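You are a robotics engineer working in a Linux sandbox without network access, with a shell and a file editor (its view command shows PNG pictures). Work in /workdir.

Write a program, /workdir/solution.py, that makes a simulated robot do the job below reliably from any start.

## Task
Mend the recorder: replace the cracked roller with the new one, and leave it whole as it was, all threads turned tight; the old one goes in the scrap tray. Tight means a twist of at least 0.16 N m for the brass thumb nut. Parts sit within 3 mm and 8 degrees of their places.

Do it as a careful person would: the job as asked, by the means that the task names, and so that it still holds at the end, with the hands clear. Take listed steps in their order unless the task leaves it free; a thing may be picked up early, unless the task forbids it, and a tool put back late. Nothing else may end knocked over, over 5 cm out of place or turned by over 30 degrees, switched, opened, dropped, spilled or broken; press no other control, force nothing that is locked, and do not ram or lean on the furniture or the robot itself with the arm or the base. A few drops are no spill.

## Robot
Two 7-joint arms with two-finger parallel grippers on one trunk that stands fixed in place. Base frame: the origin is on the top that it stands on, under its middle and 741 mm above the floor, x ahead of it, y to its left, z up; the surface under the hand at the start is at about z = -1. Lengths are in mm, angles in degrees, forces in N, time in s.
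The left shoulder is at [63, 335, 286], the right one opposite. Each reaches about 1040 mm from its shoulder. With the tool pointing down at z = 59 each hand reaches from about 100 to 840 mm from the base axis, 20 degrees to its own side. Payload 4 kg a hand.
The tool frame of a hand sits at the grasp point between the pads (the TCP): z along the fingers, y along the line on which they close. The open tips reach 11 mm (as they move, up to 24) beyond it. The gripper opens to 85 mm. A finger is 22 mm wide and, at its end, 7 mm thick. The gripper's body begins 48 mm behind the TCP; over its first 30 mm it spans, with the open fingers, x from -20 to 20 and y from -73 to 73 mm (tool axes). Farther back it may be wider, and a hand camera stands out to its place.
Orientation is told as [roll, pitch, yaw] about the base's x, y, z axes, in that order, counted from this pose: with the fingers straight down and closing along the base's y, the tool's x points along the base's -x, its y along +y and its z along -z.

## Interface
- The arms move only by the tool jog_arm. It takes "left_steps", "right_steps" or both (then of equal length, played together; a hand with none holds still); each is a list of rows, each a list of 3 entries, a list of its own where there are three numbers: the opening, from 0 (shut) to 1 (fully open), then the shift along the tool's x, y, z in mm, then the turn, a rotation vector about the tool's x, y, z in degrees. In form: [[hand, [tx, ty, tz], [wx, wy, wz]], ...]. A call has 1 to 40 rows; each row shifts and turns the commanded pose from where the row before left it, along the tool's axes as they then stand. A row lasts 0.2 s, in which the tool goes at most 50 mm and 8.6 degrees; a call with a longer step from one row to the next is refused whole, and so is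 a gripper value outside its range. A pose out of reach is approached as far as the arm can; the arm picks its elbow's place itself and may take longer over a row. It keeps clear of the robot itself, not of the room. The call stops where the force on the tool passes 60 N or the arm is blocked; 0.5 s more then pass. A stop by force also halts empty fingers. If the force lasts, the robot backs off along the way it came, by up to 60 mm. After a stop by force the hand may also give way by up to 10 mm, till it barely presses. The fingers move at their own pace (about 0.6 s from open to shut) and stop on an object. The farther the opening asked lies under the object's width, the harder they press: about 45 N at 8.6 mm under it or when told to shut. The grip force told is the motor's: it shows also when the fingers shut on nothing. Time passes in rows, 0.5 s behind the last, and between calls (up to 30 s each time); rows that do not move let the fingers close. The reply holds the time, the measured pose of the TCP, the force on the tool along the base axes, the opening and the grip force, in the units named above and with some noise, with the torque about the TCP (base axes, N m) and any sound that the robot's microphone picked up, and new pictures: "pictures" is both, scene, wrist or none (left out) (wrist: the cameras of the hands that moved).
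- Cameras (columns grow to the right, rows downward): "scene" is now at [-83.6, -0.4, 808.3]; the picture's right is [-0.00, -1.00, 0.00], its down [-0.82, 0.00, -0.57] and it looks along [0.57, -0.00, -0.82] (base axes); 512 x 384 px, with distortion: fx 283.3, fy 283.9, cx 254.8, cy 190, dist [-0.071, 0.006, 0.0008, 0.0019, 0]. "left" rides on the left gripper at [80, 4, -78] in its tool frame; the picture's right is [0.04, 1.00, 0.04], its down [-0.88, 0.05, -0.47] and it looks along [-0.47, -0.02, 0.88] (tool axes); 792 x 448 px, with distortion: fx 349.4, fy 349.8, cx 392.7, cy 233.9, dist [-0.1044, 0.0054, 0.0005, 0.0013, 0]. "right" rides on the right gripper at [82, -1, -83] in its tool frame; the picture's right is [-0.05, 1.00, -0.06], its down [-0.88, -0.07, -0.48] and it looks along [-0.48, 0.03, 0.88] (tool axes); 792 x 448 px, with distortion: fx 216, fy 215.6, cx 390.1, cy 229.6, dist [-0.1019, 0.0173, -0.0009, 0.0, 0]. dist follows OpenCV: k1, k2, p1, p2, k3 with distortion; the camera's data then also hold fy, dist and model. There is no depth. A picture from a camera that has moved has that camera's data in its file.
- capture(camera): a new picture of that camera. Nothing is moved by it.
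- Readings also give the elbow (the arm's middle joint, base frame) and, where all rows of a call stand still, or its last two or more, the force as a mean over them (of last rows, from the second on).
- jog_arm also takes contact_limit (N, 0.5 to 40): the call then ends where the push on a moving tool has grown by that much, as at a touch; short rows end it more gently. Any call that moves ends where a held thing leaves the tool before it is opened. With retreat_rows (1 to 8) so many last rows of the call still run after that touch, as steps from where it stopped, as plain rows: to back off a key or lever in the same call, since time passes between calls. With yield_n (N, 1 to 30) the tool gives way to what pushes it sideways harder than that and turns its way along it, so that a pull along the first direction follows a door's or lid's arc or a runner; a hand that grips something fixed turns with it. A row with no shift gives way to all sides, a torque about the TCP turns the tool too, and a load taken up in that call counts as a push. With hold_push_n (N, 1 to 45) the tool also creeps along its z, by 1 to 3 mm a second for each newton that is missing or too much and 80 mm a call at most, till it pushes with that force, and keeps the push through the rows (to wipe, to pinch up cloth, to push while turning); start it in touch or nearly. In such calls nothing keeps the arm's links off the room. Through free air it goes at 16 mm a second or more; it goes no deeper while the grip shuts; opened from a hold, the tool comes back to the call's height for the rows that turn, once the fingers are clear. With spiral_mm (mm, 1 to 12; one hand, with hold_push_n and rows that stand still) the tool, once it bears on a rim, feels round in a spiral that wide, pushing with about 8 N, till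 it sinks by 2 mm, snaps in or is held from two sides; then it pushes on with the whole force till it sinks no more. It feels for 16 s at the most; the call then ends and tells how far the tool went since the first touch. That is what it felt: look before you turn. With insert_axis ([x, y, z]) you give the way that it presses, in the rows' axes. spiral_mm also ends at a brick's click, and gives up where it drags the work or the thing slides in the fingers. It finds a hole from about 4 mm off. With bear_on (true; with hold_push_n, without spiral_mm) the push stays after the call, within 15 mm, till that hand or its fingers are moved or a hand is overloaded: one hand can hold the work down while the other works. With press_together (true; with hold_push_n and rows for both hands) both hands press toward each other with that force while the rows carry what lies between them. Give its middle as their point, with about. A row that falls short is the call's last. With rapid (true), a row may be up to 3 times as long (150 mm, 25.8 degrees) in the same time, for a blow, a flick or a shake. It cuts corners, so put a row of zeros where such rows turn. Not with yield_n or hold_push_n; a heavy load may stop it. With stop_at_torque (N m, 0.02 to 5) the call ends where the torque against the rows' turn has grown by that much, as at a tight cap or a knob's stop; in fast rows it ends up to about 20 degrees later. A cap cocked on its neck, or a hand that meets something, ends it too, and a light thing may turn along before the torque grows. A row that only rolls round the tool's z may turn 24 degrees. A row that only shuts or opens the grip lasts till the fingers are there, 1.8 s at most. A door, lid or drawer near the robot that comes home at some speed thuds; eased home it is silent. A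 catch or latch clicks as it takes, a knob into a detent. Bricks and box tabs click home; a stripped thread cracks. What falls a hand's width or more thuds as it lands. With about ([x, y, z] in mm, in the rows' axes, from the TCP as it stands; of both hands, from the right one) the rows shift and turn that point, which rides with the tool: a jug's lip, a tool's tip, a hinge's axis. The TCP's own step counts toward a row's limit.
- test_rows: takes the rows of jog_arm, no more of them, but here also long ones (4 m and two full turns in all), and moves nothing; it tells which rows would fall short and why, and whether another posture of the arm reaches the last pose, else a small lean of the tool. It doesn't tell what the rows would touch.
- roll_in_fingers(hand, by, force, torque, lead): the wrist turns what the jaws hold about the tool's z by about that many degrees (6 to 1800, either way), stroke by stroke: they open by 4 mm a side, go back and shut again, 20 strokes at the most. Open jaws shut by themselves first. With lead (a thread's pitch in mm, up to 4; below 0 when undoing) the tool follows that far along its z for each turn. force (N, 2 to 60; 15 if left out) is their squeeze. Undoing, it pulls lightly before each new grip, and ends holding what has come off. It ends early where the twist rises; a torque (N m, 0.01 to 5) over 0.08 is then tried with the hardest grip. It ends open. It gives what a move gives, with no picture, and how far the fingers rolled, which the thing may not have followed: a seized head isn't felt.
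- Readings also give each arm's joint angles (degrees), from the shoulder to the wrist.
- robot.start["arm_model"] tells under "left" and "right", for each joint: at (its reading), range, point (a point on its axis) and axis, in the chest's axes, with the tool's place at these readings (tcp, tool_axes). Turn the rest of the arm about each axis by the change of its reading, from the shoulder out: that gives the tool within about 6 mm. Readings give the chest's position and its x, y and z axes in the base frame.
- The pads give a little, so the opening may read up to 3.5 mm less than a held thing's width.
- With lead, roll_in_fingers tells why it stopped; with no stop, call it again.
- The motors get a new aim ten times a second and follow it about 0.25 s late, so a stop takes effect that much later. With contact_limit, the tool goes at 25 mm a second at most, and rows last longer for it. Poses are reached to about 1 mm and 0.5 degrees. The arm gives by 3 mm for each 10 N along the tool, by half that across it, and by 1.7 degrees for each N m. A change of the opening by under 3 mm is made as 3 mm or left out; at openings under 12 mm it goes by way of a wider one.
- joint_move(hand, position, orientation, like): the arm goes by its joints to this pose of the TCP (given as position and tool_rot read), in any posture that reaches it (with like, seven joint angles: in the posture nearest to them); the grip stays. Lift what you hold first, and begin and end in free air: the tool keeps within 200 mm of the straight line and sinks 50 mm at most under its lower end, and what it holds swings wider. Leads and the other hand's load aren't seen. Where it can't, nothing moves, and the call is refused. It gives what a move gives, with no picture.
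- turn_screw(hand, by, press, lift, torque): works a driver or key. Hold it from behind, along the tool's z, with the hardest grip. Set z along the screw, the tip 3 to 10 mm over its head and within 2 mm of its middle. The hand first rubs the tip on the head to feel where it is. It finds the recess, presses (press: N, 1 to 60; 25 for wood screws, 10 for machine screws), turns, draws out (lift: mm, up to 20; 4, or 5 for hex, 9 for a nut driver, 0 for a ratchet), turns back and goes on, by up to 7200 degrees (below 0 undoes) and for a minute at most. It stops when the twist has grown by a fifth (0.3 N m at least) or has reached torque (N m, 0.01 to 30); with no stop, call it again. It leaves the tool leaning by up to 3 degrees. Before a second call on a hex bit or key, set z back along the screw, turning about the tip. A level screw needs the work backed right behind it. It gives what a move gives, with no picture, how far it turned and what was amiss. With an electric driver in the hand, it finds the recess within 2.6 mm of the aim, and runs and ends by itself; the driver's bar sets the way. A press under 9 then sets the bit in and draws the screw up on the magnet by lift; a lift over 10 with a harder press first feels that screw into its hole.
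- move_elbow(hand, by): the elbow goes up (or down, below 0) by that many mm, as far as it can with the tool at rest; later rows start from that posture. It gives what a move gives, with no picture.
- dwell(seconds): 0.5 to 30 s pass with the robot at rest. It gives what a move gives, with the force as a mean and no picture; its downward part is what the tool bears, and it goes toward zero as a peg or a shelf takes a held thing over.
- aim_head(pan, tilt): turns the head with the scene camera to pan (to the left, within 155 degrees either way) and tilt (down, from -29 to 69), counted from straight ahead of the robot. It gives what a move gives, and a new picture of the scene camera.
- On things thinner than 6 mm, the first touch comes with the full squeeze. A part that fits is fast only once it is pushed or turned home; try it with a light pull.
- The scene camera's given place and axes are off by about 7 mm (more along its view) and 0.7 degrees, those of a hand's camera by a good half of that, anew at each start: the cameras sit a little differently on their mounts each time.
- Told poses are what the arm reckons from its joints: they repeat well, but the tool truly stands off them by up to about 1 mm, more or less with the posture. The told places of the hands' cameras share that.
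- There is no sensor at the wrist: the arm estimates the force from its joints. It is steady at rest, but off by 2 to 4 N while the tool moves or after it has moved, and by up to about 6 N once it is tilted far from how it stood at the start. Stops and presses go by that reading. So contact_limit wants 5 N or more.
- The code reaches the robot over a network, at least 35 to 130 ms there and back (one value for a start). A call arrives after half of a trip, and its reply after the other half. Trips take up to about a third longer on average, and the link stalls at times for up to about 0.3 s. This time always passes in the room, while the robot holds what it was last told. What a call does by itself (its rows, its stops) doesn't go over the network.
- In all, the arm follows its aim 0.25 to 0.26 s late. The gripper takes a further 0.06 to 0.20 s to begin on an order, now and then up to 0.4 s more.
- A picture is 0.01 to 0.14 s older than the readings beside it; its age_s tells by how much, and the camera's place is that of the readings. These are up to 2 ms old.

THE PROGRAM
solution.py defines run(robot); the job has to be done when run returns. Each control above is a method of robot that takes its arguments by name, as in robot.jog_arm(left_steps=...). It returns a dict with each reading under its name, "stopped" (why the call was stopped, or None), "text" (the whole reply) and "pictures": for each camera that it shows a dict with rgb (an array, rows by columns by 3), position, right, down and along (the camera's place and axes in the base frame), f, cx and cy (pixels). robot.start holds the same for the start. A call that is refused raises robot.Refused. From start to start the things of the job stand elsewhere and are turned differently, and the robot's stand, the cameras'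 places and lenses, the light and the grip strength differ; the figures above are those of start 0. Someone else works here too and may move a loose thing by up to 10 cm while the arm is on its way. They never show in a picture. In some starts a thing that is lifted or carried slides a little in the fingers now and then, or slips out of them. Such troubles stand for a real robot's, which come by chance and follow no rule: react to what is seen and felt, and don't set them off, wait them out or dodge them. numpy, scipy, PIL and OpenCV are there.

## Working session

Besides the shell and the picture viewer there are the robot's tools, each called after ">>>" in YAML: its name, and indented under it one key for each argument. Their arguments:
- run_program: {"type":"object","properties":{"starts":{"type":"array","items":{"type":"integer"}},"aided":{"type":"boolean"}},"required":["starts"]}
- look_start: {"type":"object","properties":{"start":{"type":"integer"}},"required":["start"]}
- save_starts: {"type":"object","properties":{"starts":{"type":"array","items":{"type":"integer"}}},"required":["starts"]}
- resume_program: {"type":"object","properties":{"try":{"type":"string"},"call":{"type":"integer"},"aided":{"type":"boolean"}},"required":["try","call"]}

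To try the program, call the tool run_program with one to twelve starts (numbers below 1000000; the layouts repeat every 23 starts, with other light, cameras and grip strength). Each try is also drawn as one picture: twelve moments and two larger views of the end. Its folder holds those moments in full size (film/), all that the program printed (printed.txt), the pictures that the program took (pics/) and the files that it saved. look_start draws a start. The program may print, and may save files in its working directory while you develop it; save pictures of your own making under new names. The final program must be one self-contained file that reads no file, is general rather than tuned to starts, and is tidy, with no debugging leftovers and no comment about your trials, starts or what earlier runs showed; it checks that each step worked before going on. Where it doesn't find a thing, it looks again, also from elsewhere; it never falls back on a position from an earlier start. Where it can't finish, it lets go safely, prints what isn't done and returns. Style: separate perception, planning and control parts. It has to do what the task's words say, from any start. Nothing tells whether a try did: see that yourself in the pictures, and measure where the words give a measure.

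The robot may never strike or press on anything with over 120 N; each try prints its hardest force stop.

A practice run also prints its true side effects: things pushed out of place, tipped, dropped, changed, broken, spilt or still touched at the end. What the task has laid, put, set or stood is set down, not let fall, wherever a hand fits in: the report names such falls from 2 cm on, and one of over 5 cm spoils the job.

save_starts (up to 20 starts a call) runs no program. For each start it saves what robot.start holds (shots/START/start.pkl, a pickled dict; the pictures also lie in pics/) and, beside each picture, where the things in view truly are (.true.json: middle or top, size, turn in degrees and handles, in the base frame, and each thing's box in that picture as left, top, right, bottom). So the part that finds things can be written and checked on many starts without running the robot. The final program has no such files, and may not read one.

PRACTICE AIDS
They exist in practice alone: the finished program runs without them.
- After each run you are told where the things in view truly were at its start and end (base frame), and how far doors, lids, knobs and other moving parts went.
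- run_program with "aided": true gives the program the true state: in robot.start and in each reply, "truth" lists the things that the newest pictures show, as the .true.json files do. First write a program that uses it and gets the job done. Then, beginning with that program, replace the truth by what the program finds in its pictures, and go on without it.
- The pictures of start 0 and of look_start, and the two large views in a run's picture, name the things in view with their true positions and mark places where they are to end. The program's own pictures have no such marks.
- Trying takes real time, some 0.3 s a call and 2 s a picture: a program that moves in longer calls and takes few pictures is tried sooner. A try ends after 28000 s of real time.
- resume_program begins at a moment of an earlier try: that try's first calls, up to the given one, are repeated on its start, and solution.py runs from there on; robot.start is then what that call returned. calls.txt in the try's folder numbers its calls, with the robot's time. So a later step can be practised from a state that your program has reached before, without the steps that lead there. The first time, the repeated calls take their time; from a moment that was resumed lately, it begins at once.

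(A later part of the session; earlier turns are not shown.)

View /workdir/tmp/ov0.png

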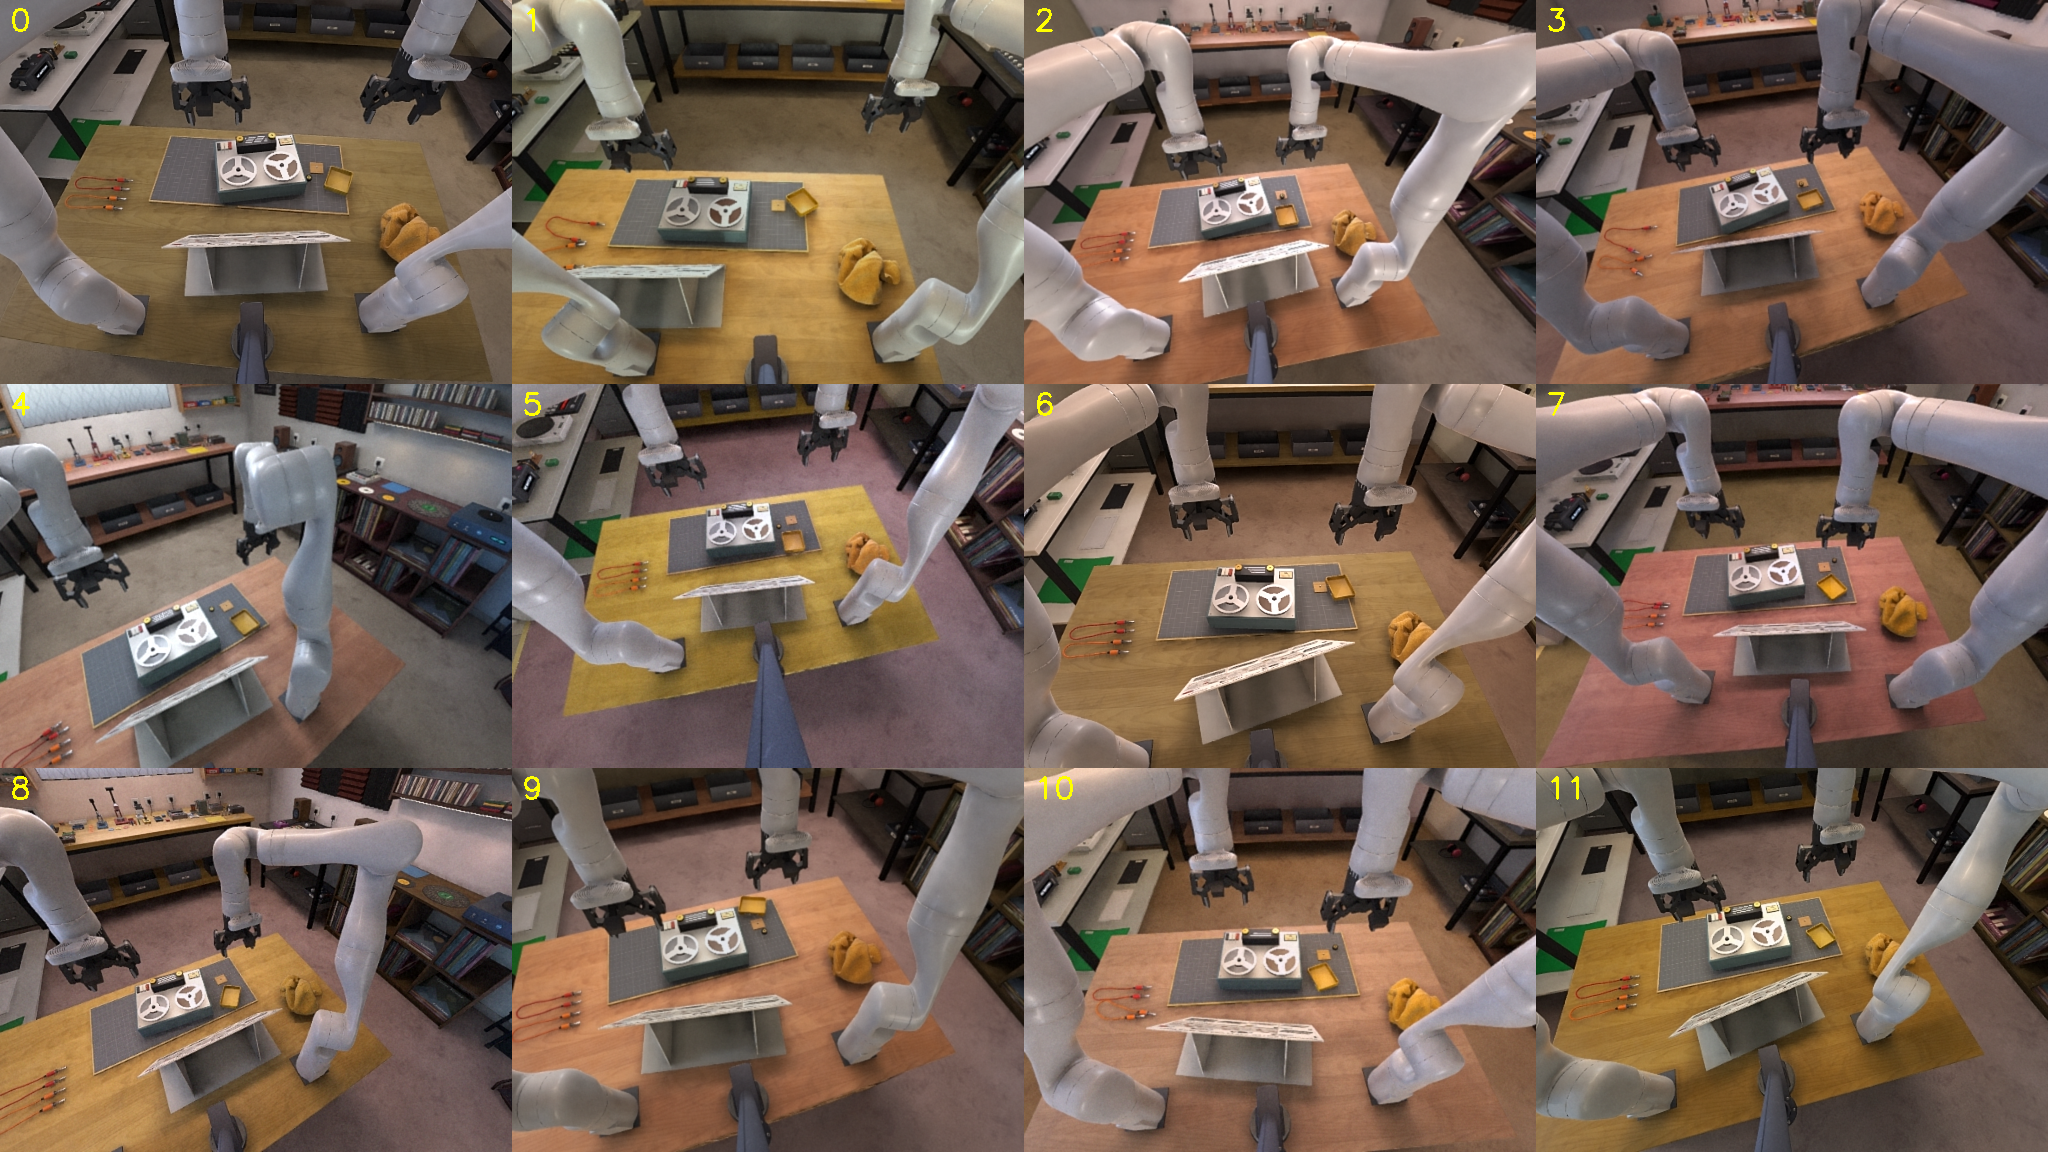

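```bash
cd /workdir; cat > dev/lib0.py <<'E'
import numpy as np, cv2, pickle, time
from scipy.spatial.transform import Rotation as Rot
R0=np.diag([-1.,1.,-1.])
def rpy2R(r): return Rot.from_euler('xyz',r,degrees=True).as_matrix()@R0
class Arm:
    def __init__(s,robot,side,st):
        s.r=robot; s.side=side; s.st=st; s.open=min(1,st['last'][side+'_grip_width']/85)
    @property
    def last(s): return s.st['last']
    def upd(s,rep):
        s.st['last']={**s.st['last'],**rep}; return rep
    @property
    def p(s): return np.array(s.last[s.side+'_position'],float)
    @property
    def R(s): return rpy2R(s.last[s.side+'_tool_rot'])
    def show(s,tag=''):
        l=s.last; print(tag,s.side,'t',l['time_s'],'p',l[s.side+'_position'],'r',l[s.side+'_tool_rot'],'F',l[s.side+'_wrist_force'],'T',l[s.side+'_torque'],'w',l[s.side+'_grip_width'],'g',l[s.side+'_grasp_force'],'q',l[s.side+'_joint angles'],'stop',l['stopped'])
    def jog(s,rows,**k):
        return s.upd(s.r.jog_arm(**{s.side+'_steps':rows},**k))
    def go(s,p,rpy=None,width=None,step=40,**k):
        if width is not None: s.open=width/85
        R=s.R; Rg=R if rpy is None else rpy2R(rpy)
        d=np.array(p,float)-s.p
        w=Rot.from_matrix(R.T@Rg).as_rotvec(degrees=True)
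        n=int(max(1,np.ceil(np.linalg.norm(d)/step),np.ceil(np.linalg.norm(w)/8)))
        rows=[]
        for i in range(n):
            Ri=R@Rot.from_rotvec(w*i/n,degrees=True).as_matrix()
            rows.append([s.open,(Ri.T@d/n).tolist(),(w/n).tolist()])
        for i in range(0,n,40):
            rep=s.jog(rows[i:i+40],**k)
            if rep['stopped']: break
        return rep
    def grip(s,width):
        s.open=width/85
        return s.jog([[s.open,[0,0,0],[0,0,0]]]*2)
    def cap(s,name=None):
        rep=s.r.capture(camera=s.side); p=rep['pictures'][s.side]
        if name: pickle.dump({'pic':p,'truth':rep.get('truth'),'p':s.p,'R':s.R},open(name+'.pkl','wb'))
        return rep
def things(rep,name): return [t for t in rep['truth'] if t['name']==name]
E
cat dev/lib0.py > solution.py; cat >> solution.py <<'E'
def run(robot):
    st={'last':robot.start}
    L=Arm(robot,'left',st); Rr=Arm(robot,'right',st)
    print(robot.start['truth'])
    for i,(p,r) in enumerate([([420,-10,200],[0,80,0]),([350,80,170],[0,80,0]),([350,-100,170],[0,80,0])]):
        if i==0: L.go([480,0,330],[0,60,0]); L.show()
        rep=L.go([p[0]+20,p[1],p[2]+40],r); L.show(); 
        if i==0: print(rep['text'])
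        rep=L.cap(f'leaf{i}')
    print(rep['text'], rep.keys())
    L.go([480,0,330],[0,40,0])
    L.go([579,-16,190],[0,0,7]); L.show(); L.cap('cov0')
    L.go([579,-16,170],[0,25,7]); L.show(); L.cap('cov1')
    L.go([579,-16,170],[0,0,97]); L.show(); L.cap('cov2')
    L.go([450,200,300],[0,0,0])
    Rr.go([520,-230,140],[0,0,0]); Rr.show(); Rr.cap('rol0')
    Rr.go([500,-230,90],[0,10,0]); Rr.show(); Rr.cap('rol1')
E
```

```text
(no output)
```

>>> run_program:
  starts: [0]
  aided: true

```text
start 0: the program ran to its end; ended at 19 s after 19 calls; force stops 0; side effects: none; picture: runs/004_start0/film.png
truly, at the start (base frame, mm): new roller middle [497.0, -197.0, 16.0], turned -45.0 degrees; head cover middle [579.0, -16.0, 100.0], turned 97.0 degrees; brass thumb nut middle [586.0, -68.0, 126.0], turned 97.0 degrees; brass thumb nut middle [573.0, 36.0, 126.0], turned 97.0 degrees; reel scrap top [483.0, -296.0, 14.0], turned 156.0 degrees; recorder leaflet middle [209.0, -10.0, 124.0], turned 92.0 degrees; reel tape recorder middle [522.0, -23.0, 70.0], turned 97.0 degrees; scrap tray middle [483.0, -296.0, 21.0], turned 156.0 degrees; tour t-shirt middle [275.0, -465.0, 34.0], its own corners (two of the hem, then the upper outer ends) [[255.0, -403.0, 0.0], [298.0, -457.0, 0.0], [255.0, -569.0, 0.0], [234.0, -485.0, 0.0]], the middle of its top edge [251.0, -478.0, 75.0], 17% lying open; recorder project board middle [535.0, 1.0, 11.0], turned 85.0 degrees
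truly, at the end (base frame, mm): new roller middle [497.0, -197.0, 16.0], turned -45.0 degrees; head cover middle [579.0, -16.0, 100.0], turned 97.0 degrees; brass thumb nut middle [586.0, -68.0, 126.0], turned 97.0 degrees; brass thumb nut middle [573.0, 36.0, 126.0], turned 97.0 degrees; reel scrap top [483.0, -296.0, 14.0], turned 156.0 degrees; scrap tray middle [483.0, -296.0, 21.0], turned 156.0 degrees; reel tape recorder middle [522.0, -23.0, 70.0], turned 97.0 degrees; recorder project board middle [535.0, 1.0, 11.0], turned 85.0 degrees; tour t-shirt middle [275.0, -465.0, 34.0], its own corners (two of the hem, then the upper outer ends) [[255.0, -403.0, 0.0], [298.0, -457.0, 0.0], [255.0, -569.0, 0.0], [234.0, -485.0, 0.0]], the middle of its top edge [251.0, -478.0, 75.0], 17% lying open; recorder leaflet middle [209.0, -10.0, 124.0], turned 92.0 degrees; red patch plug middle [465.0, 448.0, 6.0], turned -176.0 degrees; red patch plug middle [501.0, 445.0, 6.0], turned -37.0 degrees; orange patch plug middle [426.0, 452.0, 6.0], turned -14.0 degrees; orange patch plug middle [390.0, 455.0, 6.0], turned -172.0 degrees
left t 1.7 p [423.2, 38.4, 362.6] r [-1.5, 29.0, 0.3] F [-0.6, -1.0, -0.3] T [0.02, -0.1, -0.02] w 85.1 g 0.1 q [21.5, 41.8, -19.7, 44.2, -7.0, 117.5, 138.2] stop None
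 left t 2.8 p [423.2, 37.3, 360.7] r [-1.5, 29.5, 0.3] F [0.3, -0.7, 0.4] T [0.02, -0.04, -0.04] w 85.1 g 0.1 q [17.1, 44.2, -33.8, 43.6, 0.6, 117.4, 132.7] stop None
time_s: 2.8
left_position: [423.2, 37.3, 360.7]
left_tool_rot: [-1.5, 29.5, 0.3]
left_wrist_force: [0.3, -0.7, 0.4]
left_torque: [0.02, -0.04, -0.04]
left_grip_width: 85.1
left_grasp_force: 0.1
left_joint angles: [17.1, 44.2, -33.8, 43.6, 0.6, 117.4, 132.7]
left_elbow: [340.0, 251.2, 590.1]
left hand out of reach, approached as far as the arm can: row 1 (row 1: joint 6 at its end (1 is at the shoulder); short by 17.0 mm and 7.0 degrees)
right_position: [359.6, -285.8, 409.1]
right_tool_rot: [0.0, 0.0, 0.1]
right_wrist_force: [-0.4, -0.3, -0.3]
right_torque: [0.08, -0.05, 0.03]
right_grip_width: 85.1
right_grasp_force: 0.2
right_joint angles: [113.6, -29.2, 65.5, 90.8, 26.9, 101.0, 134.4]
right_elbow: [148.9, -510.0, 656.2]
left joints allow a turn about the tool's z of: [50.0, -310.0]
chest position: [0.0, 0.1, 285.9]
chest axes: [[1.0, 0.0, 0.0], [0.0, 1.0, 0.0], [0.0, 0.0, 1.0]]
head pan, tilt: [-0.3, 55.3]
 left t 3.7 p [421.1, 39.3, 354.7] r [-2.0, 31.5, 0.0] F [0.0, -0.8, 0.0] T [0.13, 0.08, -0.05] w 85.1 g 0.0 q [14.5, 46.2, -40.3, 44.3, 3.1, 117.4, 130.5] stop None
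 left t 4.7 p [420.3, 34.9, 350.5] r [-2.5, 32.7, 0.3] F [-0.1, -1.0, -0.6] T [0.07, 0.13, -0.04] w 85.1 g 0.1 q [13.9, 47.4, -42.5, 44.1, 3.6, 117.2, 129.0] stop None
taken dict_keys(['stopped', 'text', 'taken', 'truth', 'pictures'])
 left t 7.4 p [578.9, -16.1, 190.1] r [0.1, 0.3, 6.8] F [-0.5, -0.3, 1.8] T [0.01, 0.01, 0.1] w 85.1 g 0.0 q [23.0, 51.8, -27.7, 51.8, 21.5, 80.8, 128.5] stop None
 left t 9.2 p [578.3, -15.8, 172.1] r [-0.4, 21.5, 6.8] F [-0.2, -0.6, -1.0] T [0.17, -0.02, 0.02] w 85.1 g 0.1 q [25.9, 73.7, -29.9, 8.2, 14.5, 115.7, 138.7] stop None
 left t 12.4 p [579.3, -15.7, 168.9] r [0.4, -0.2, 97.1] F [0.0, -0.3, -0.3] T [0.15, 0.11, 0.02] w 85.1 g 0.0 q [28.9, 50.6, -11.3, 54.1, 8.8, 76.5, 44.6] stop None
 right t 18.0 p [520.0, -231.0, 139.5] r [-0.1, 0.2, 0.1] F [-1.1, 0.8, -0.8] T [-0.33, -0.12, 0.06] w 85.1 g 0.0 q [150.8, -52.5, 108.3, 97.3, 52.6, 71.2, 124.7] stop None
 right t 19.1 p [499.8, -229.5, 90.6] r [0.2, 9.8, 0.1] F [1.4, -1.1, -0.5] T [0.05, 0.15, 0.18] w 85.1 g 0.1 q [153.5, -60.2, 111.3, 94.0, 51.1, 75.1, 126.5] stop None
```

```bash
cd /workdir; ls runs/004_start0 runs/004_start0/*/; cat runs/004_start0/calls.txt | cut -c1-200
```

```text
runs/004_start0:
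calls.txt
cov0.pkl
cov1.pkl
cov2.pkl
film
film.png
leaf0.pkl
leaf1.pkl
leaf2.pkl
pics
printed.txt
rol0.pkl
rol1.pkl
solution.py

runs/004_start0/film/:
00_0s.png
01_0s.png
02_6s.png
03_6s.png
04_6s.png
05_12s.png
06_12s.png
07_18s.png
08_18s.png
09_18s.png
10_19s.png
11_19s.png

runs/004_start0/pics/:
000_left.json
000_left.png
000_right.json
000_right.png
000_scene.json
000_scene.png
003_left.json
003_left.png
005_left.json
005_left.png
007_left.json
007_left.png
011_left.json
011_left.png
013_left.json
013_left.png
016_left.json
016_left.png
020_right.json
020_right.png
022_right.json
022_right.png
1 1.7 s jog_arm
2 2.8 s jog_arm
3 2.9 s capture
4 3.7 s jog_arm
5 3.8 s capture
6 4.7 s jog_arm
7 4.8 s capture
8 5.6 s jog_arm
9 7.4 s jog_arm
10 7.5 s capture
11 9.2 s jog_arm
12 9.3 s capture
13 12.4 s jog_arm
14 12.5 s capture
15 15.7 s jog_arm
16 18.0 s jog_arm
17 18.1 s capture
18 19.1 s jog_arm
19 19.2 s capture
```

View /workdir/runs/004_start0/film.png

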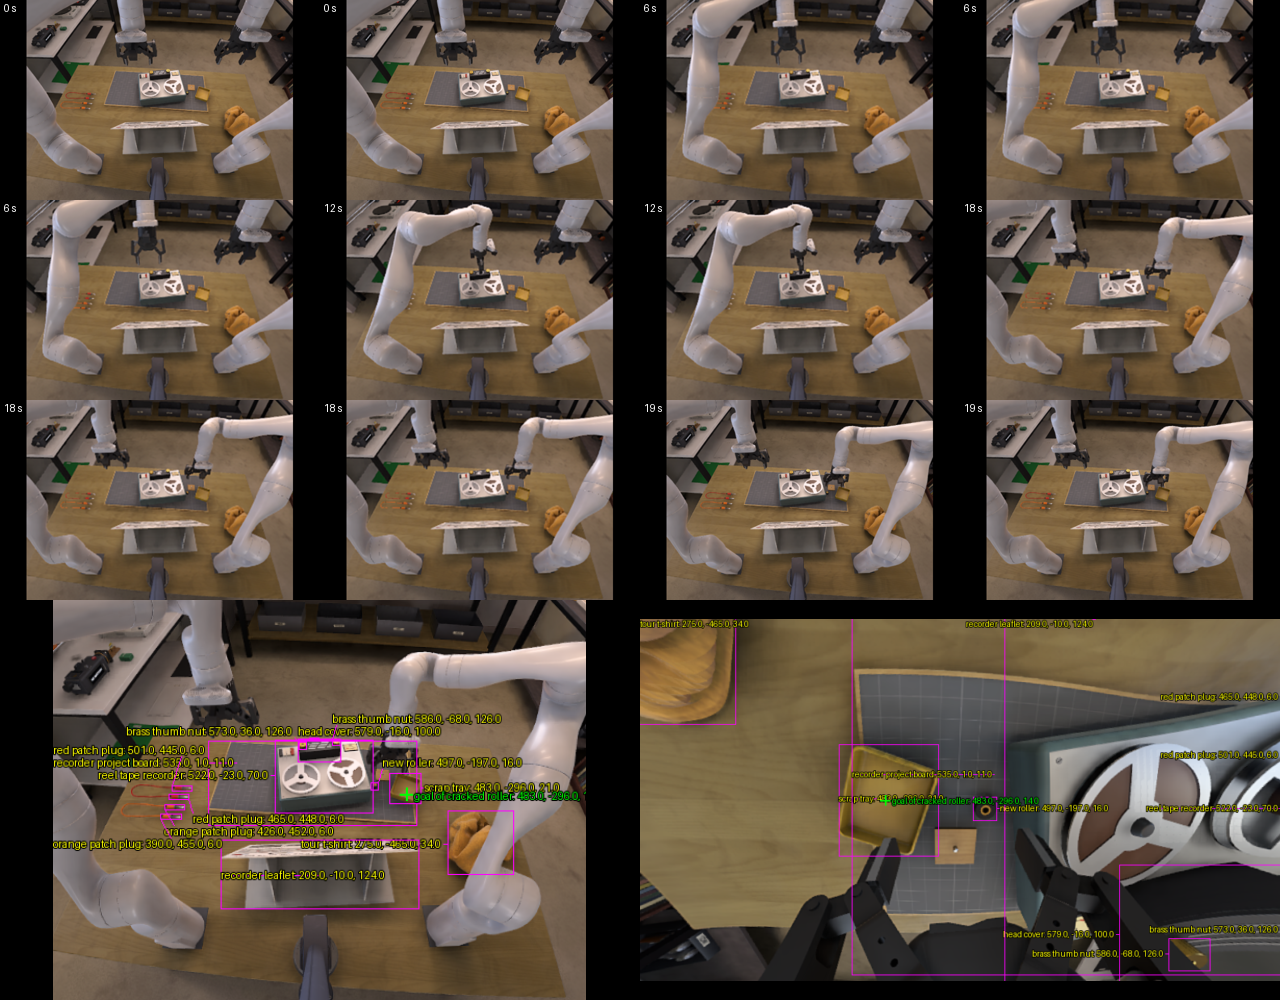

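View /workdir/runs/004_start0/pics/007_left.png

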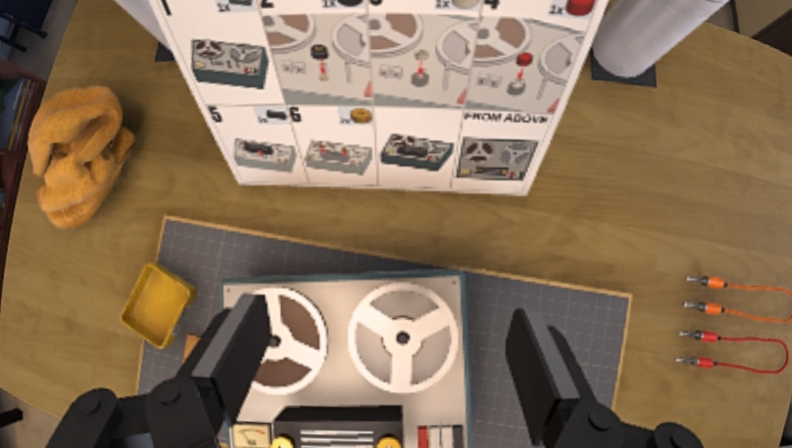

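View /workdir/runs/004_start0/pics/013_left.png

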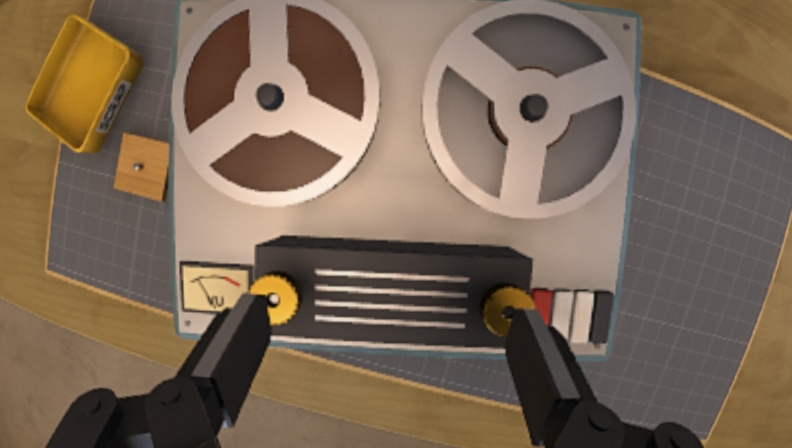

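View /workdir/runs/004_start0/pics/016_left.png

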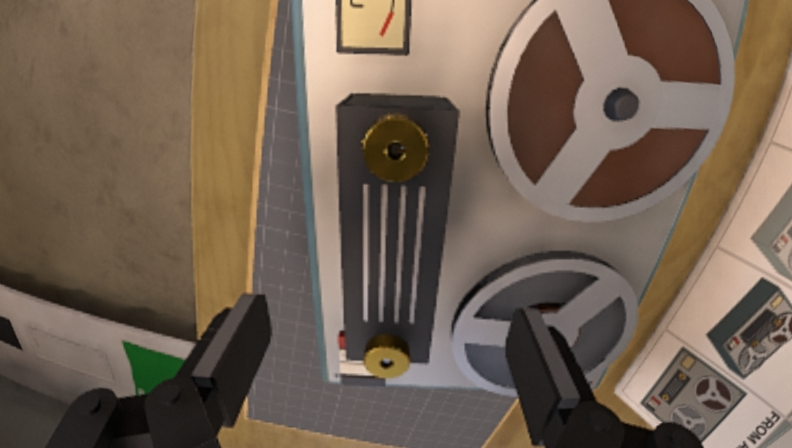

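```bash
cd /workdir; cat dev/lib0.py > solution.py; cat >> solution.py <<'E'
def run(robot):
    st={'last':robot.start}
    L=Arm(robot,'left',st); Rr=Arm(robot,'right',st)
    L.go([400,50,380],[0,0,90]); L.show()
    L.go([360,0,330],[0,0,179]); L.show()
    L.go([330,0,250],[0,-25,179]); L.show(); L.cap('a')
    for y in (130,40,-50,-140):
        L.go([310,y,190],[0,-35,179]); L.show(); L.cap(f'u{y}')
    for y in (-140,-50,40,130):
        L.go([330,y,120],[0,-20,179]); L.show(); L.cap(f'l{y}')
E
```

```text
(no output)
```

>>> run_program:
  starts: [0]
  aided: true

```text
start 0: the program ran to its end; ended at 19 s after 20 calls; force stops 0; side effects: none; picture: runs/005_start0/film.png
truly, at the start (base frame, mm): new roller middle [497.0, -197.0, 16.0], turned -45.0 degrees; head cover middle [579.0, -16.0, 100.0], turned 97.0 degrees; brass thumb nut middle [586.0, -68.0, 126.0], turned 97.0 degrees; brass thumb nut middle [573.0, 36.0, 126.0], turned 97.0 degrees; reel scrap top [483.0, -296.0, 14.0], turned 156.0 degrees; recorder leaflet middle [209.0, -10.0, 124.0], turned 92.0 degrees; reel tape recorder middle [522.0, -23.0, 70.0], turned 97.0 degrees; scrap tray middle [483.0, -296.0, 21.0], turned 156.0 degrees; tour t-shirt middle [275.0, -465.0, 34.0], its own corners (two of the hem, then the upper outer ends) [[255.0, -403.0, 0.0], [298.0, -457.0, 0.0], [255.0, -569.0, 0.0], [234.0, -485.0, 0.0]], the middle of its top edge [251.0, -478.0, 75.0], 17% lying open; recorder project board middle [535.0, 1.0, 11.0], turned 85.0 degrees
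truly, at the end (base frame, mm): new roller middle [497.0, -197.0, 16.0], turned -45.0 degrees; head cover middle [579.0, -16.0, 100.0], turned 97.0 degrees; brass thumb nut middle [586.0, -68.0, 126.0], turned 97.0 degrees; brass thumb nut middle [573.0, 36.0, 126.0], turned 97.0 degrees; reel scrap top [483.0, -296.0, 14.0], turned 156.0 degrees; recorder leaflet middle [209.0, -10.0, 124.0], turned 92.0 degrees; reel tape recorder middle [522.0, -23.0, 70.0], turned 97.0 degrees; recorder project board middle [535.0, 1.0, 11.0], turned 85.0 degrees; orange patch plug middle [390.0, 455.0, 6.0], turned -172.0 degrees; orange patch plug middle [426.0, 452.0, 6.0], turned -14.0 degrees; red patch plug middle [465.0, 448.0, 6.0], turned -176.0 degrees; red patch plug middle [501.0, 445.0, 6.0], turned -37.0 degrees; scrap tray middle [483.0, -296.0, 21.0], turned 156.0 degrees; tour t-shirt middle [275.0, -465.0, 34.0], its own corners (two of the hem, then the upper outer ends) [[255.0, -403.0, 0.0], [298.0, -457.0, 0.0], [255.0, -569.0, 0.0], [234.0, -485.0, 0.0]], the middle of its top edge [251.0, -478.0, 75.0], 17% lying open
 left t 3.0 p [400.0, 49.7, 380.4] r [0.2, -0.2, 89.7] F [-0.1, -0.8, -0.1] T [-0.01, 0.19, 0.17] w 85.1 g 0.1 q [40.6, 17.6, 1.9, 71.8, -0.5, 90.9, 51.4] stop None
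 left t 6.0 p [360.4, 0.4, 329.4] r [0.1, 0.0, 179.0] F [-0.2, 0.0, 0.7] T [0.11, 0.0, -0.01] w 85.1 g 0.1 q [58.6, 18.7, 16.1, 80.1, -5.2, 81.8, -41.6] stop None
 left t 7.4 p [330.1, -0.8, 250.9] r [0.1, -24.7, 179.1] F [0.6, -0.6, 1.1] T [0.18, 0.01, -0.04] w 85.1 g 0.0 q [46.9, 32.4, 12.3, 78.4, -20.3, 90.9, -31.0] stop None
 left t 9.1 p [309.9, 130.0, 189.3] r [0.3, -35.0, 179.0] F [-0.3, -0.4, -0.2] T [0.05, -0.12, 0.12] w 85.1 g 0.0 q [34.5, 32.9, 14.2, 96.5, -18.9, 85.8, -12.0] stop None
 left t 10.4 p [309.6, 39.0, 189.7] r [-0.2, -35.0, 179.0] F [-0.2, -0.2, -0.1] T [0.01, 0.09, -0.03] w 85.1 g 0.1 q [41.4, 37.9, 11.3, 86.4, -23.1, 88.7, -22.1] stop None
 left t 11.7 p [310.6, -49.9, 190.2] r [-0.5, -34.9, 179.1] F [0.8, -0.3, -1.1] T [0.05, 0.23, 0.09] w 85.1 g 0.0 q [47.5, 44.6, 10.8, 72.6, -27.3, 93.4, -31.0] stop None
 left t 13.0 p [309.8, -139.5, 190.3] r [0.2, -34.9, 178.8] F [1.0, 0.1, 0.0] T [-0.14, 0.16, 0.07] w 85.1 g 0.1 q [51.3, 53.1, 8.9, 54.5, -30.7, 99.1, -40.9] stop None
 left t 14.3 p [329.7, -140.3, 120.4] r [0.1, -20.6, 179.0] F [-0.2, -0.8, 0.8] T [0.16, 0.14, -0.04] w 85.1 g 0.1 q [57.1, 50.7, 12.4, 66.9, -25.0, 79.1, -38.7] stop None
 left t 15.6 p [329.8, -49.0, 119.7] r [0.4, -19.7, 179.1] F [0.2, 0.1, -0.4] T [-0.03, -0.1, 0.09] w 85.1 g 0.1 q [53.5, 42.1, 14.1, 85.3, -23.8, 70.5, -29.4] stop None
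 left t 17.1 p [330.3, 39.4, 120.2] r [0.0, -20.0, 179.2] F [0.6, 0.1, 0.0] T [-0.05, 0.03, 0.1] w 85.1 g 0.1 q [47.3, 36.2, 14.7, 97.7, -21.3, 65.9, -21.2] stop None
 left t 18.5 p [330.2, 130.0, 120.8] r [-0.1, -20.0, 179.2] F [0.6, -0.8, -0.2] T [0.04, 0.09, -0.1] w 85.1 g 0.1 q [40.6, 31.6, 17.8, 107.6, -19.0, 62.3, -11.0] stop None
```

```bash
cd /workdir; cat > dev/mont.py <<'E'
import sys,cv2,numpy as np,pickle
def load(f):
    if f.endswith('.pkl'):
        d=pickle.load(open(f,'rb')); d=d.get('pic',d); return d['rgb'][:,:,::-1].copy()
    return cv2.imread(f)
def mont(ims,cols):
    h=max(i.shape[0] for i in ims); w=max(i.shape[1] for i in ims)
    ims=[cv2.copyMakeBorder(i,0,h-i.shape[0],0,w-i.shape[1],0) for i in ims]
    while len(ims)%cols: ims.append(ims[0]*0)
    return np.vstack([np.hstack(ims[i:i+cols]) for i in range(0,len(ims),cols)])
if __name__=='__main__':
    out,cols,rot=sys.argv[1],int(sys.argv[2]),int(sys.argv[3])
    ims=[]
    for f in sys.argv[4:]:
        im=np.ascontiguousarray(np.rot90(load(f),rot)); cv2.putText(im,f.split('/')[-1],(5,15),0,.5,(0,255,255),1); ims.append(im)
    cv2.imwrite(out,mont(ims,cols))
E
R=runs/005_start0; python3 dev/mont.py tmp/a.png 2 2 $R/u130.pkl $R/u40.pkl $R/u-50.pkl $R/u-140.pkl; python3 dev/mont.py tmp/b.png 2 2 $R/l130.pkl $R/l40.pkl $R/l-50.pkl $R/l-140.pkl
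```

```text
(no output)
```

View /workdir/tmp/a.png

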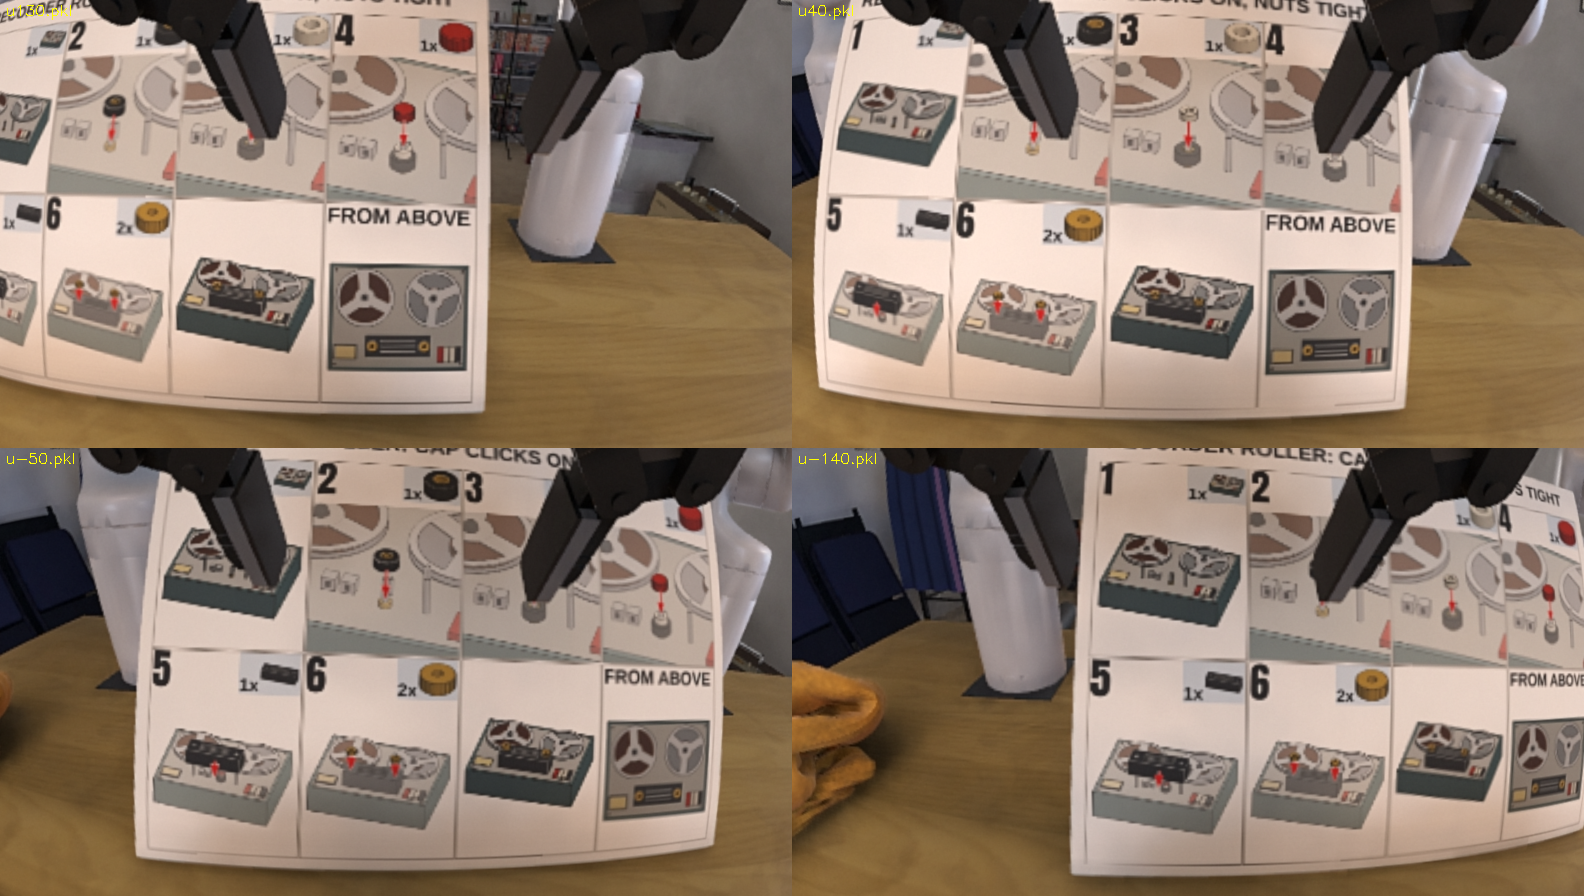

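View /workdir/tmp/b.png

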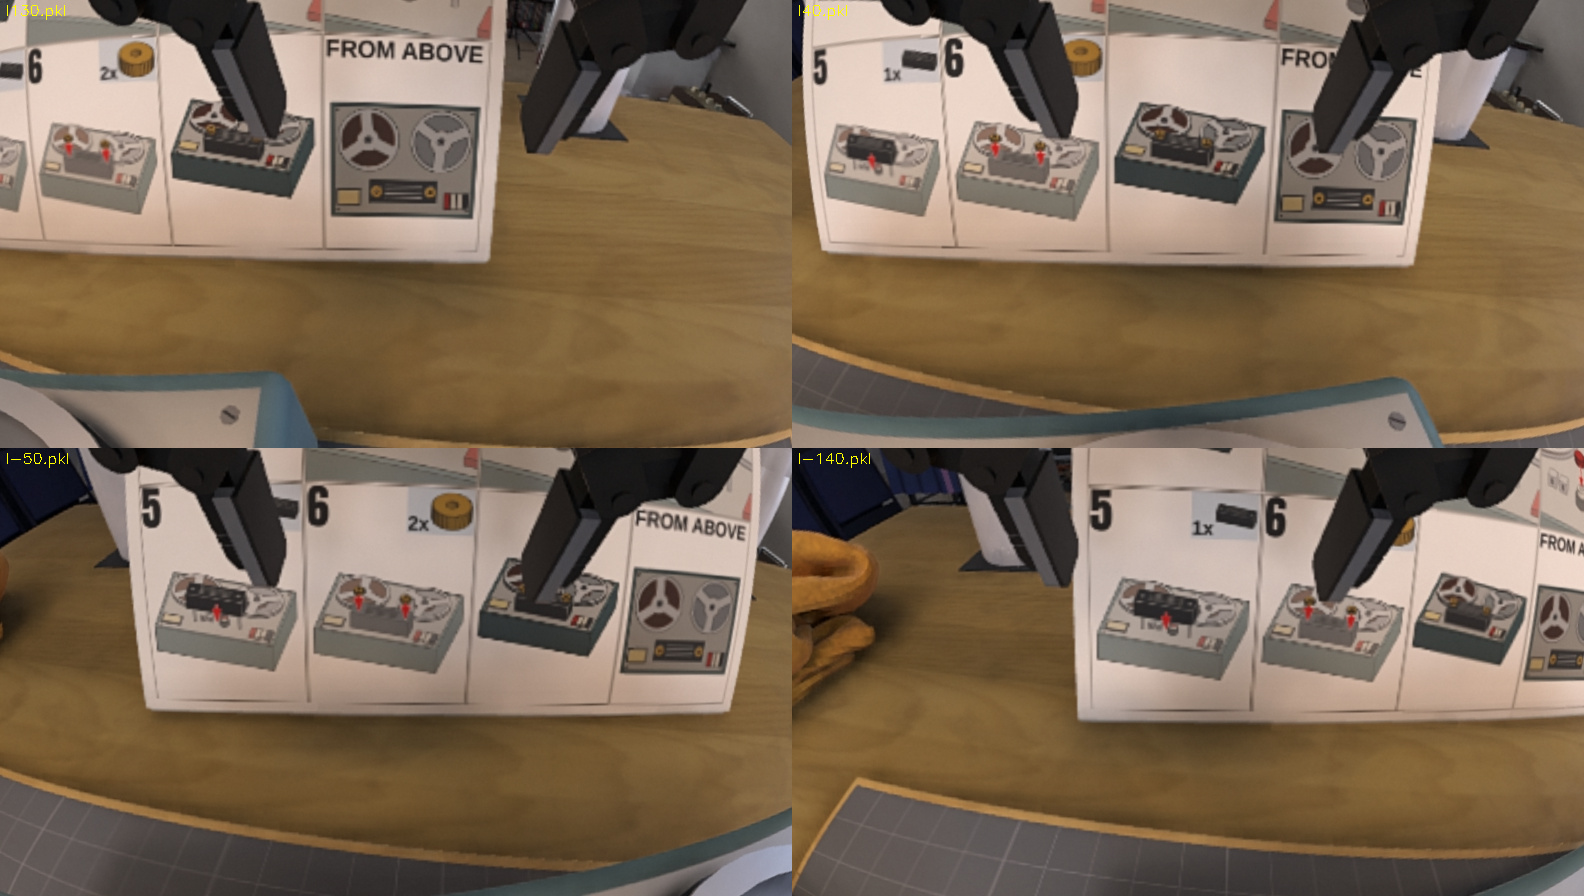

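```bash
cd /workdir; cat dev/lib0.py > solution.py; cat >> solution.py <<'E'
def run(robot):
    st={'last':robot.start}
    L=Arm(robot,'left',st); Rr=Arm(robot,'right',st)
    L.go([540,240,200],[0,0,7]); L.show()
    for w in (0,14,22,32,45,60,85):
        L.go([540,240,42],[0,0,7],width=w); L.grip(w); L.show(); L.cap(f'w{w}')
        rep=L.jog([[L.open,[0,0,0.6],[0,0,0]]]*40,contact_limit=6); L.show(f'touch {w}')
        if w==0: print(rep['text'])
        rep=L.jog([[L.open,[0,0,0],[0,0,0]]]*2); L.show(f'  still')
        rep=L.jog([[L.open,[0,0,-1],[0,0,0]]]); L.show(f'  back1')
        L.go([540,240,42])
    L.go([540,240,200],width=40)
    L.go([573,36,200],[0,0,97]); L.show()
    L.go([573,36,147],[0,0,97],step=15); L.show(); L.cap('n0')
    L.grip(19); L.show('grip'); L.cap('n1')
    rep=L.upd(robot.roll_in_fingers(hand='left',by=-1800,force=20,lead=-1.0,torque=0.5)); print(rep['text']); L.cap('n2')
    print(rep['truth'])
E
```

```text
(no output)
```

>>> run_program:
  starts: [0]
  aided: true

```text
start 0: the program ran to its end; ended at 159 s after 58 calls; force stops 0; side effects: none; picture: runs/006_start0/film.png
truly, at the start (base frame, mm): new roller middle [497.0, -197.0, 16.0], turned -45.0 degrees; head cover middle [579.0, -16.0, 100.0], turned 97.0 degrees; brass thumb nut middle [586.0, -68.0, 126.0], turned 97.0 degrees; brass thumb nut middle [573.0, 36.0, 126.0], turned 97.0 degrees; reel scrap top [483.0, -296.0, 14.0], turned 156.0 degrees; recorder leaflet middle [209.0, -10.0, 124.0], turned 92.0 degrees; reel tape recorder middle [522.0, -23.0, 70.0], turned 97.0 degrees; scrap tray middle [483.0, -296.0, 21.0], turned 156.0 degrees; tour t-shirt middle [275.0, -465.0, 34.0], its own corners (two of the hem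, then the upper outer ends) [[255.0, -403.0, 0.0], [298.0, -457.0, 0.0], [255.0, -569.0, 0.0], [234.0, -485.0, 0.0]], the middle of its top edge [251.0, -478.0, 75.0], 17% lying open; recorder project board middle [535.0, 1.0, 11.0], turned 85.0 degrees
truly, at the end (base frame, mm): new roller middle [497.0, -197.0, 16.0], turned -45.0 degrees; head cover middle [579.0, -16.0, 100.0], turned 97.0 degrees; brass thumb nut middle [586.0, -68.0, 126.0], turned 97.0 degrees; brass thumb nut middle [573.0, 36.0, 128.0], turned -24.0 degrees; reel scrap top [483.0, -296.0, 14.0], turned 156.0 degrees; reel tape recorder middle [522.0, -24.0, 70.0], turned 97.0 degrees; recorder project board middle [535.0, 1.0, 11.0], turned 85.0 degrees; recorder leaflet middle [209.0, -10.0, 124.0], turned 92.0 degrees; scrap tray middle [483.0, -296.0, 21.0], turned 156.0 degrees; tour t-shirt middle [275.0, -465.0, 34.0], its own corners (two of the hem, then the upper outer ends) [[255.0, -403.0, 0.0], [298.0, -457.0, 0.0], [255.0, -569.0, 0.0], [234.0, -485.0, 0.0]], the middle of its top edge [251.0, -478.0, 75.0], 17% lying open; red patch plug middle [501.0, 445.0, 6.0], turned -37.0 degrees
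3.0, 35.9, 149.4]
left_tool_rot: [0.9, -0.9, -23.9]
left_wrist_force: [-0.4, -0.1, 0.5]
left_mean force: [-0.42, 0.0, 0.42]
left_torque: [-0.06, 0.07, -0.08]
left_grip_width: 32.5
left_grasp_force: 0.0
left_joint angles: [51.0, 50.1, 44.1, 69.2, -33.2, 72.3, -164.5]
left_elbow: [271.0, 82.1, 552.0]
right_position: [359.6, -285.8, 409.1]
right_tool_rot: [0.0, 0.0, 0.1]
right_wrist_force: [0.1, 0.0, 0.1]
right_mean force: [-0.08, -0.09, 0.18]
right_torque: [-0.03, 0.03, 0.04]
right_grip_width: 85.1
right_grasp_force: 0.1
right_joint angles: [113.6, -29.2, 65.5, 90.7, 26.9, 101.0, 134.4]
right_elbow: [148.9, -510.0, 656.2]
chest position: [0.0, 0.1, 285.9]
chest axes: [[1.0, 0.0, 0.0], [0.0, 1.0, 0.0], [0.0, 0.0, 1.0]]
head pan, tilt: [-0.3, 55.3]
fingers rolled: -960.0
strokes: 6
[{'name': 'new roller', 'centre': [497.0, -197.0, 16.0], 'size': [22.0, 22.0, 11.0], 'yaw': -45.0, 'tilt': 0, 'foot_top_z': [10.0, 21.0]}, {'name': 'head cover', 'centre': [579.0, -16.0, 100.0], 'size': [131.0, 45.0, 39.0], 'yaw': 97.0, 'tilt': 0, 'foot_top_z': [80.0, 120.0]}, {'name': 'brass thumb nut', 'centre': [586.0, -68.0, 126.0], 'size': [22.0, 21.0, 12.0], 'yaw': 97.0, 'tilt': 0, 'foot_top_z': [120.0, 132.0]}, {'name': 'brass thumb nut', 'centre': [573.0, 36.0, 128.0], 'size': [22.0, 21.0, 12.0], 'yaw': -24.0, 'tilt': 0, 'foot_top_z': [122.0, 134.0]}, {'name': 'reel scrap', 'top': [483.0, -296.0, 14.0], 'size': [87.0, 74.0], 'yaw': 156.0}, {'name': 'reel tape recorder', 'centre': [522.0, -24.0, 70.0], 'size': [281.0, 216.0, 119.0], 'yaw': 97.0, 'tilt': 0, 'foot_top_z': [10.0, 129.0]}, {'name': 'recorder project board', 'centre': [535.0, 1.0, 11.0], 'size': [656.0, 300.0, 24.0], 'yaw': 85.0, 'tilt': 0, 'foot_top_z': [-1.0, 23.0]}, {'name': 'recorder leaflet', 'centre': [209.0, -10.0, 124.0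], 'size': [395.0, 181.0, 249.0], 'yaw': 92.0, 'tilt': 0, 'foot_top_z': [-1.0, 248.0]}, {'name': 'scrap tray', 'centre': [483.0, -296.0, 21.0], 'size': [93.0, 80.0, 21.0], 'yaw': 156.0, 'tilt': 0, 'foot_top_z': [10.0, 31.0]}, {'name': 'tour t-shirt', 'centre': [275.0, -465.0, 34.0], 'corners': [[178.0, -454.0, 30.0], [281.0, -588.0, 4.0], [386.0, -505.0, 1.0], [231.0, -374.0, 58.0]], 'top_z': 101.0, 'own_corners': [[255.0, -403.0, 0.0], [298.0, -457.0, 0.0], [255.0, -569.0, 0.0], [234.0, -485.0, 0.0]], 'lies_open': 0.17, 'neck': [251.0, -478.0, 75.0]}, {'name': 'red patch plug', 'centre': [501.0, 445.0, 6.0], 'size': [14.0, 14.0, 67.0], 'yaw': -37.0, 'tilt': 90, 'foot_top_z': [-1.0, 13.0]}]
```

>>> save_starts:
  starts: [23,24,31,41,45,46,47,1000,1023]

```text
shots/23: start.pkl, pics/000_scene.true.json, pics/000_right.true.json, pics/000_left.true.json
shots/24: start.pkl, pics/000_scene.true.json, pics/000_right.true.json, pics/000_left.true.json
shots/31: start.pkl, pics/000_scene.true.json, pics/000_right.true.json, pics/000_left.true.json
shots/41: start.pkl, pics/000_scene.true.json, pics/000_right.true.json, pics/000_left.true.json
shots/45: start.pkl, pics/000_scene.true.json, pics/000_right.true.json, pics/000_left.true.json
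shots/46: start.pkl, pics/000_scene.true.json, pics/000_right.true.json, pics/000_left.true.json
shots/47: start.pkl, pics/000_scene.true.json, pics/000_right.true.json, pics/000_left.true.json
shots/1000: start.pkl, pics/000_scene.true.json, pics/000_right.true.json, pics/000_left.true.json
shots/1023: start.pkl, pics/000_scene.true.json, pics/000_right.true.json, pics/000_left.true.json
```

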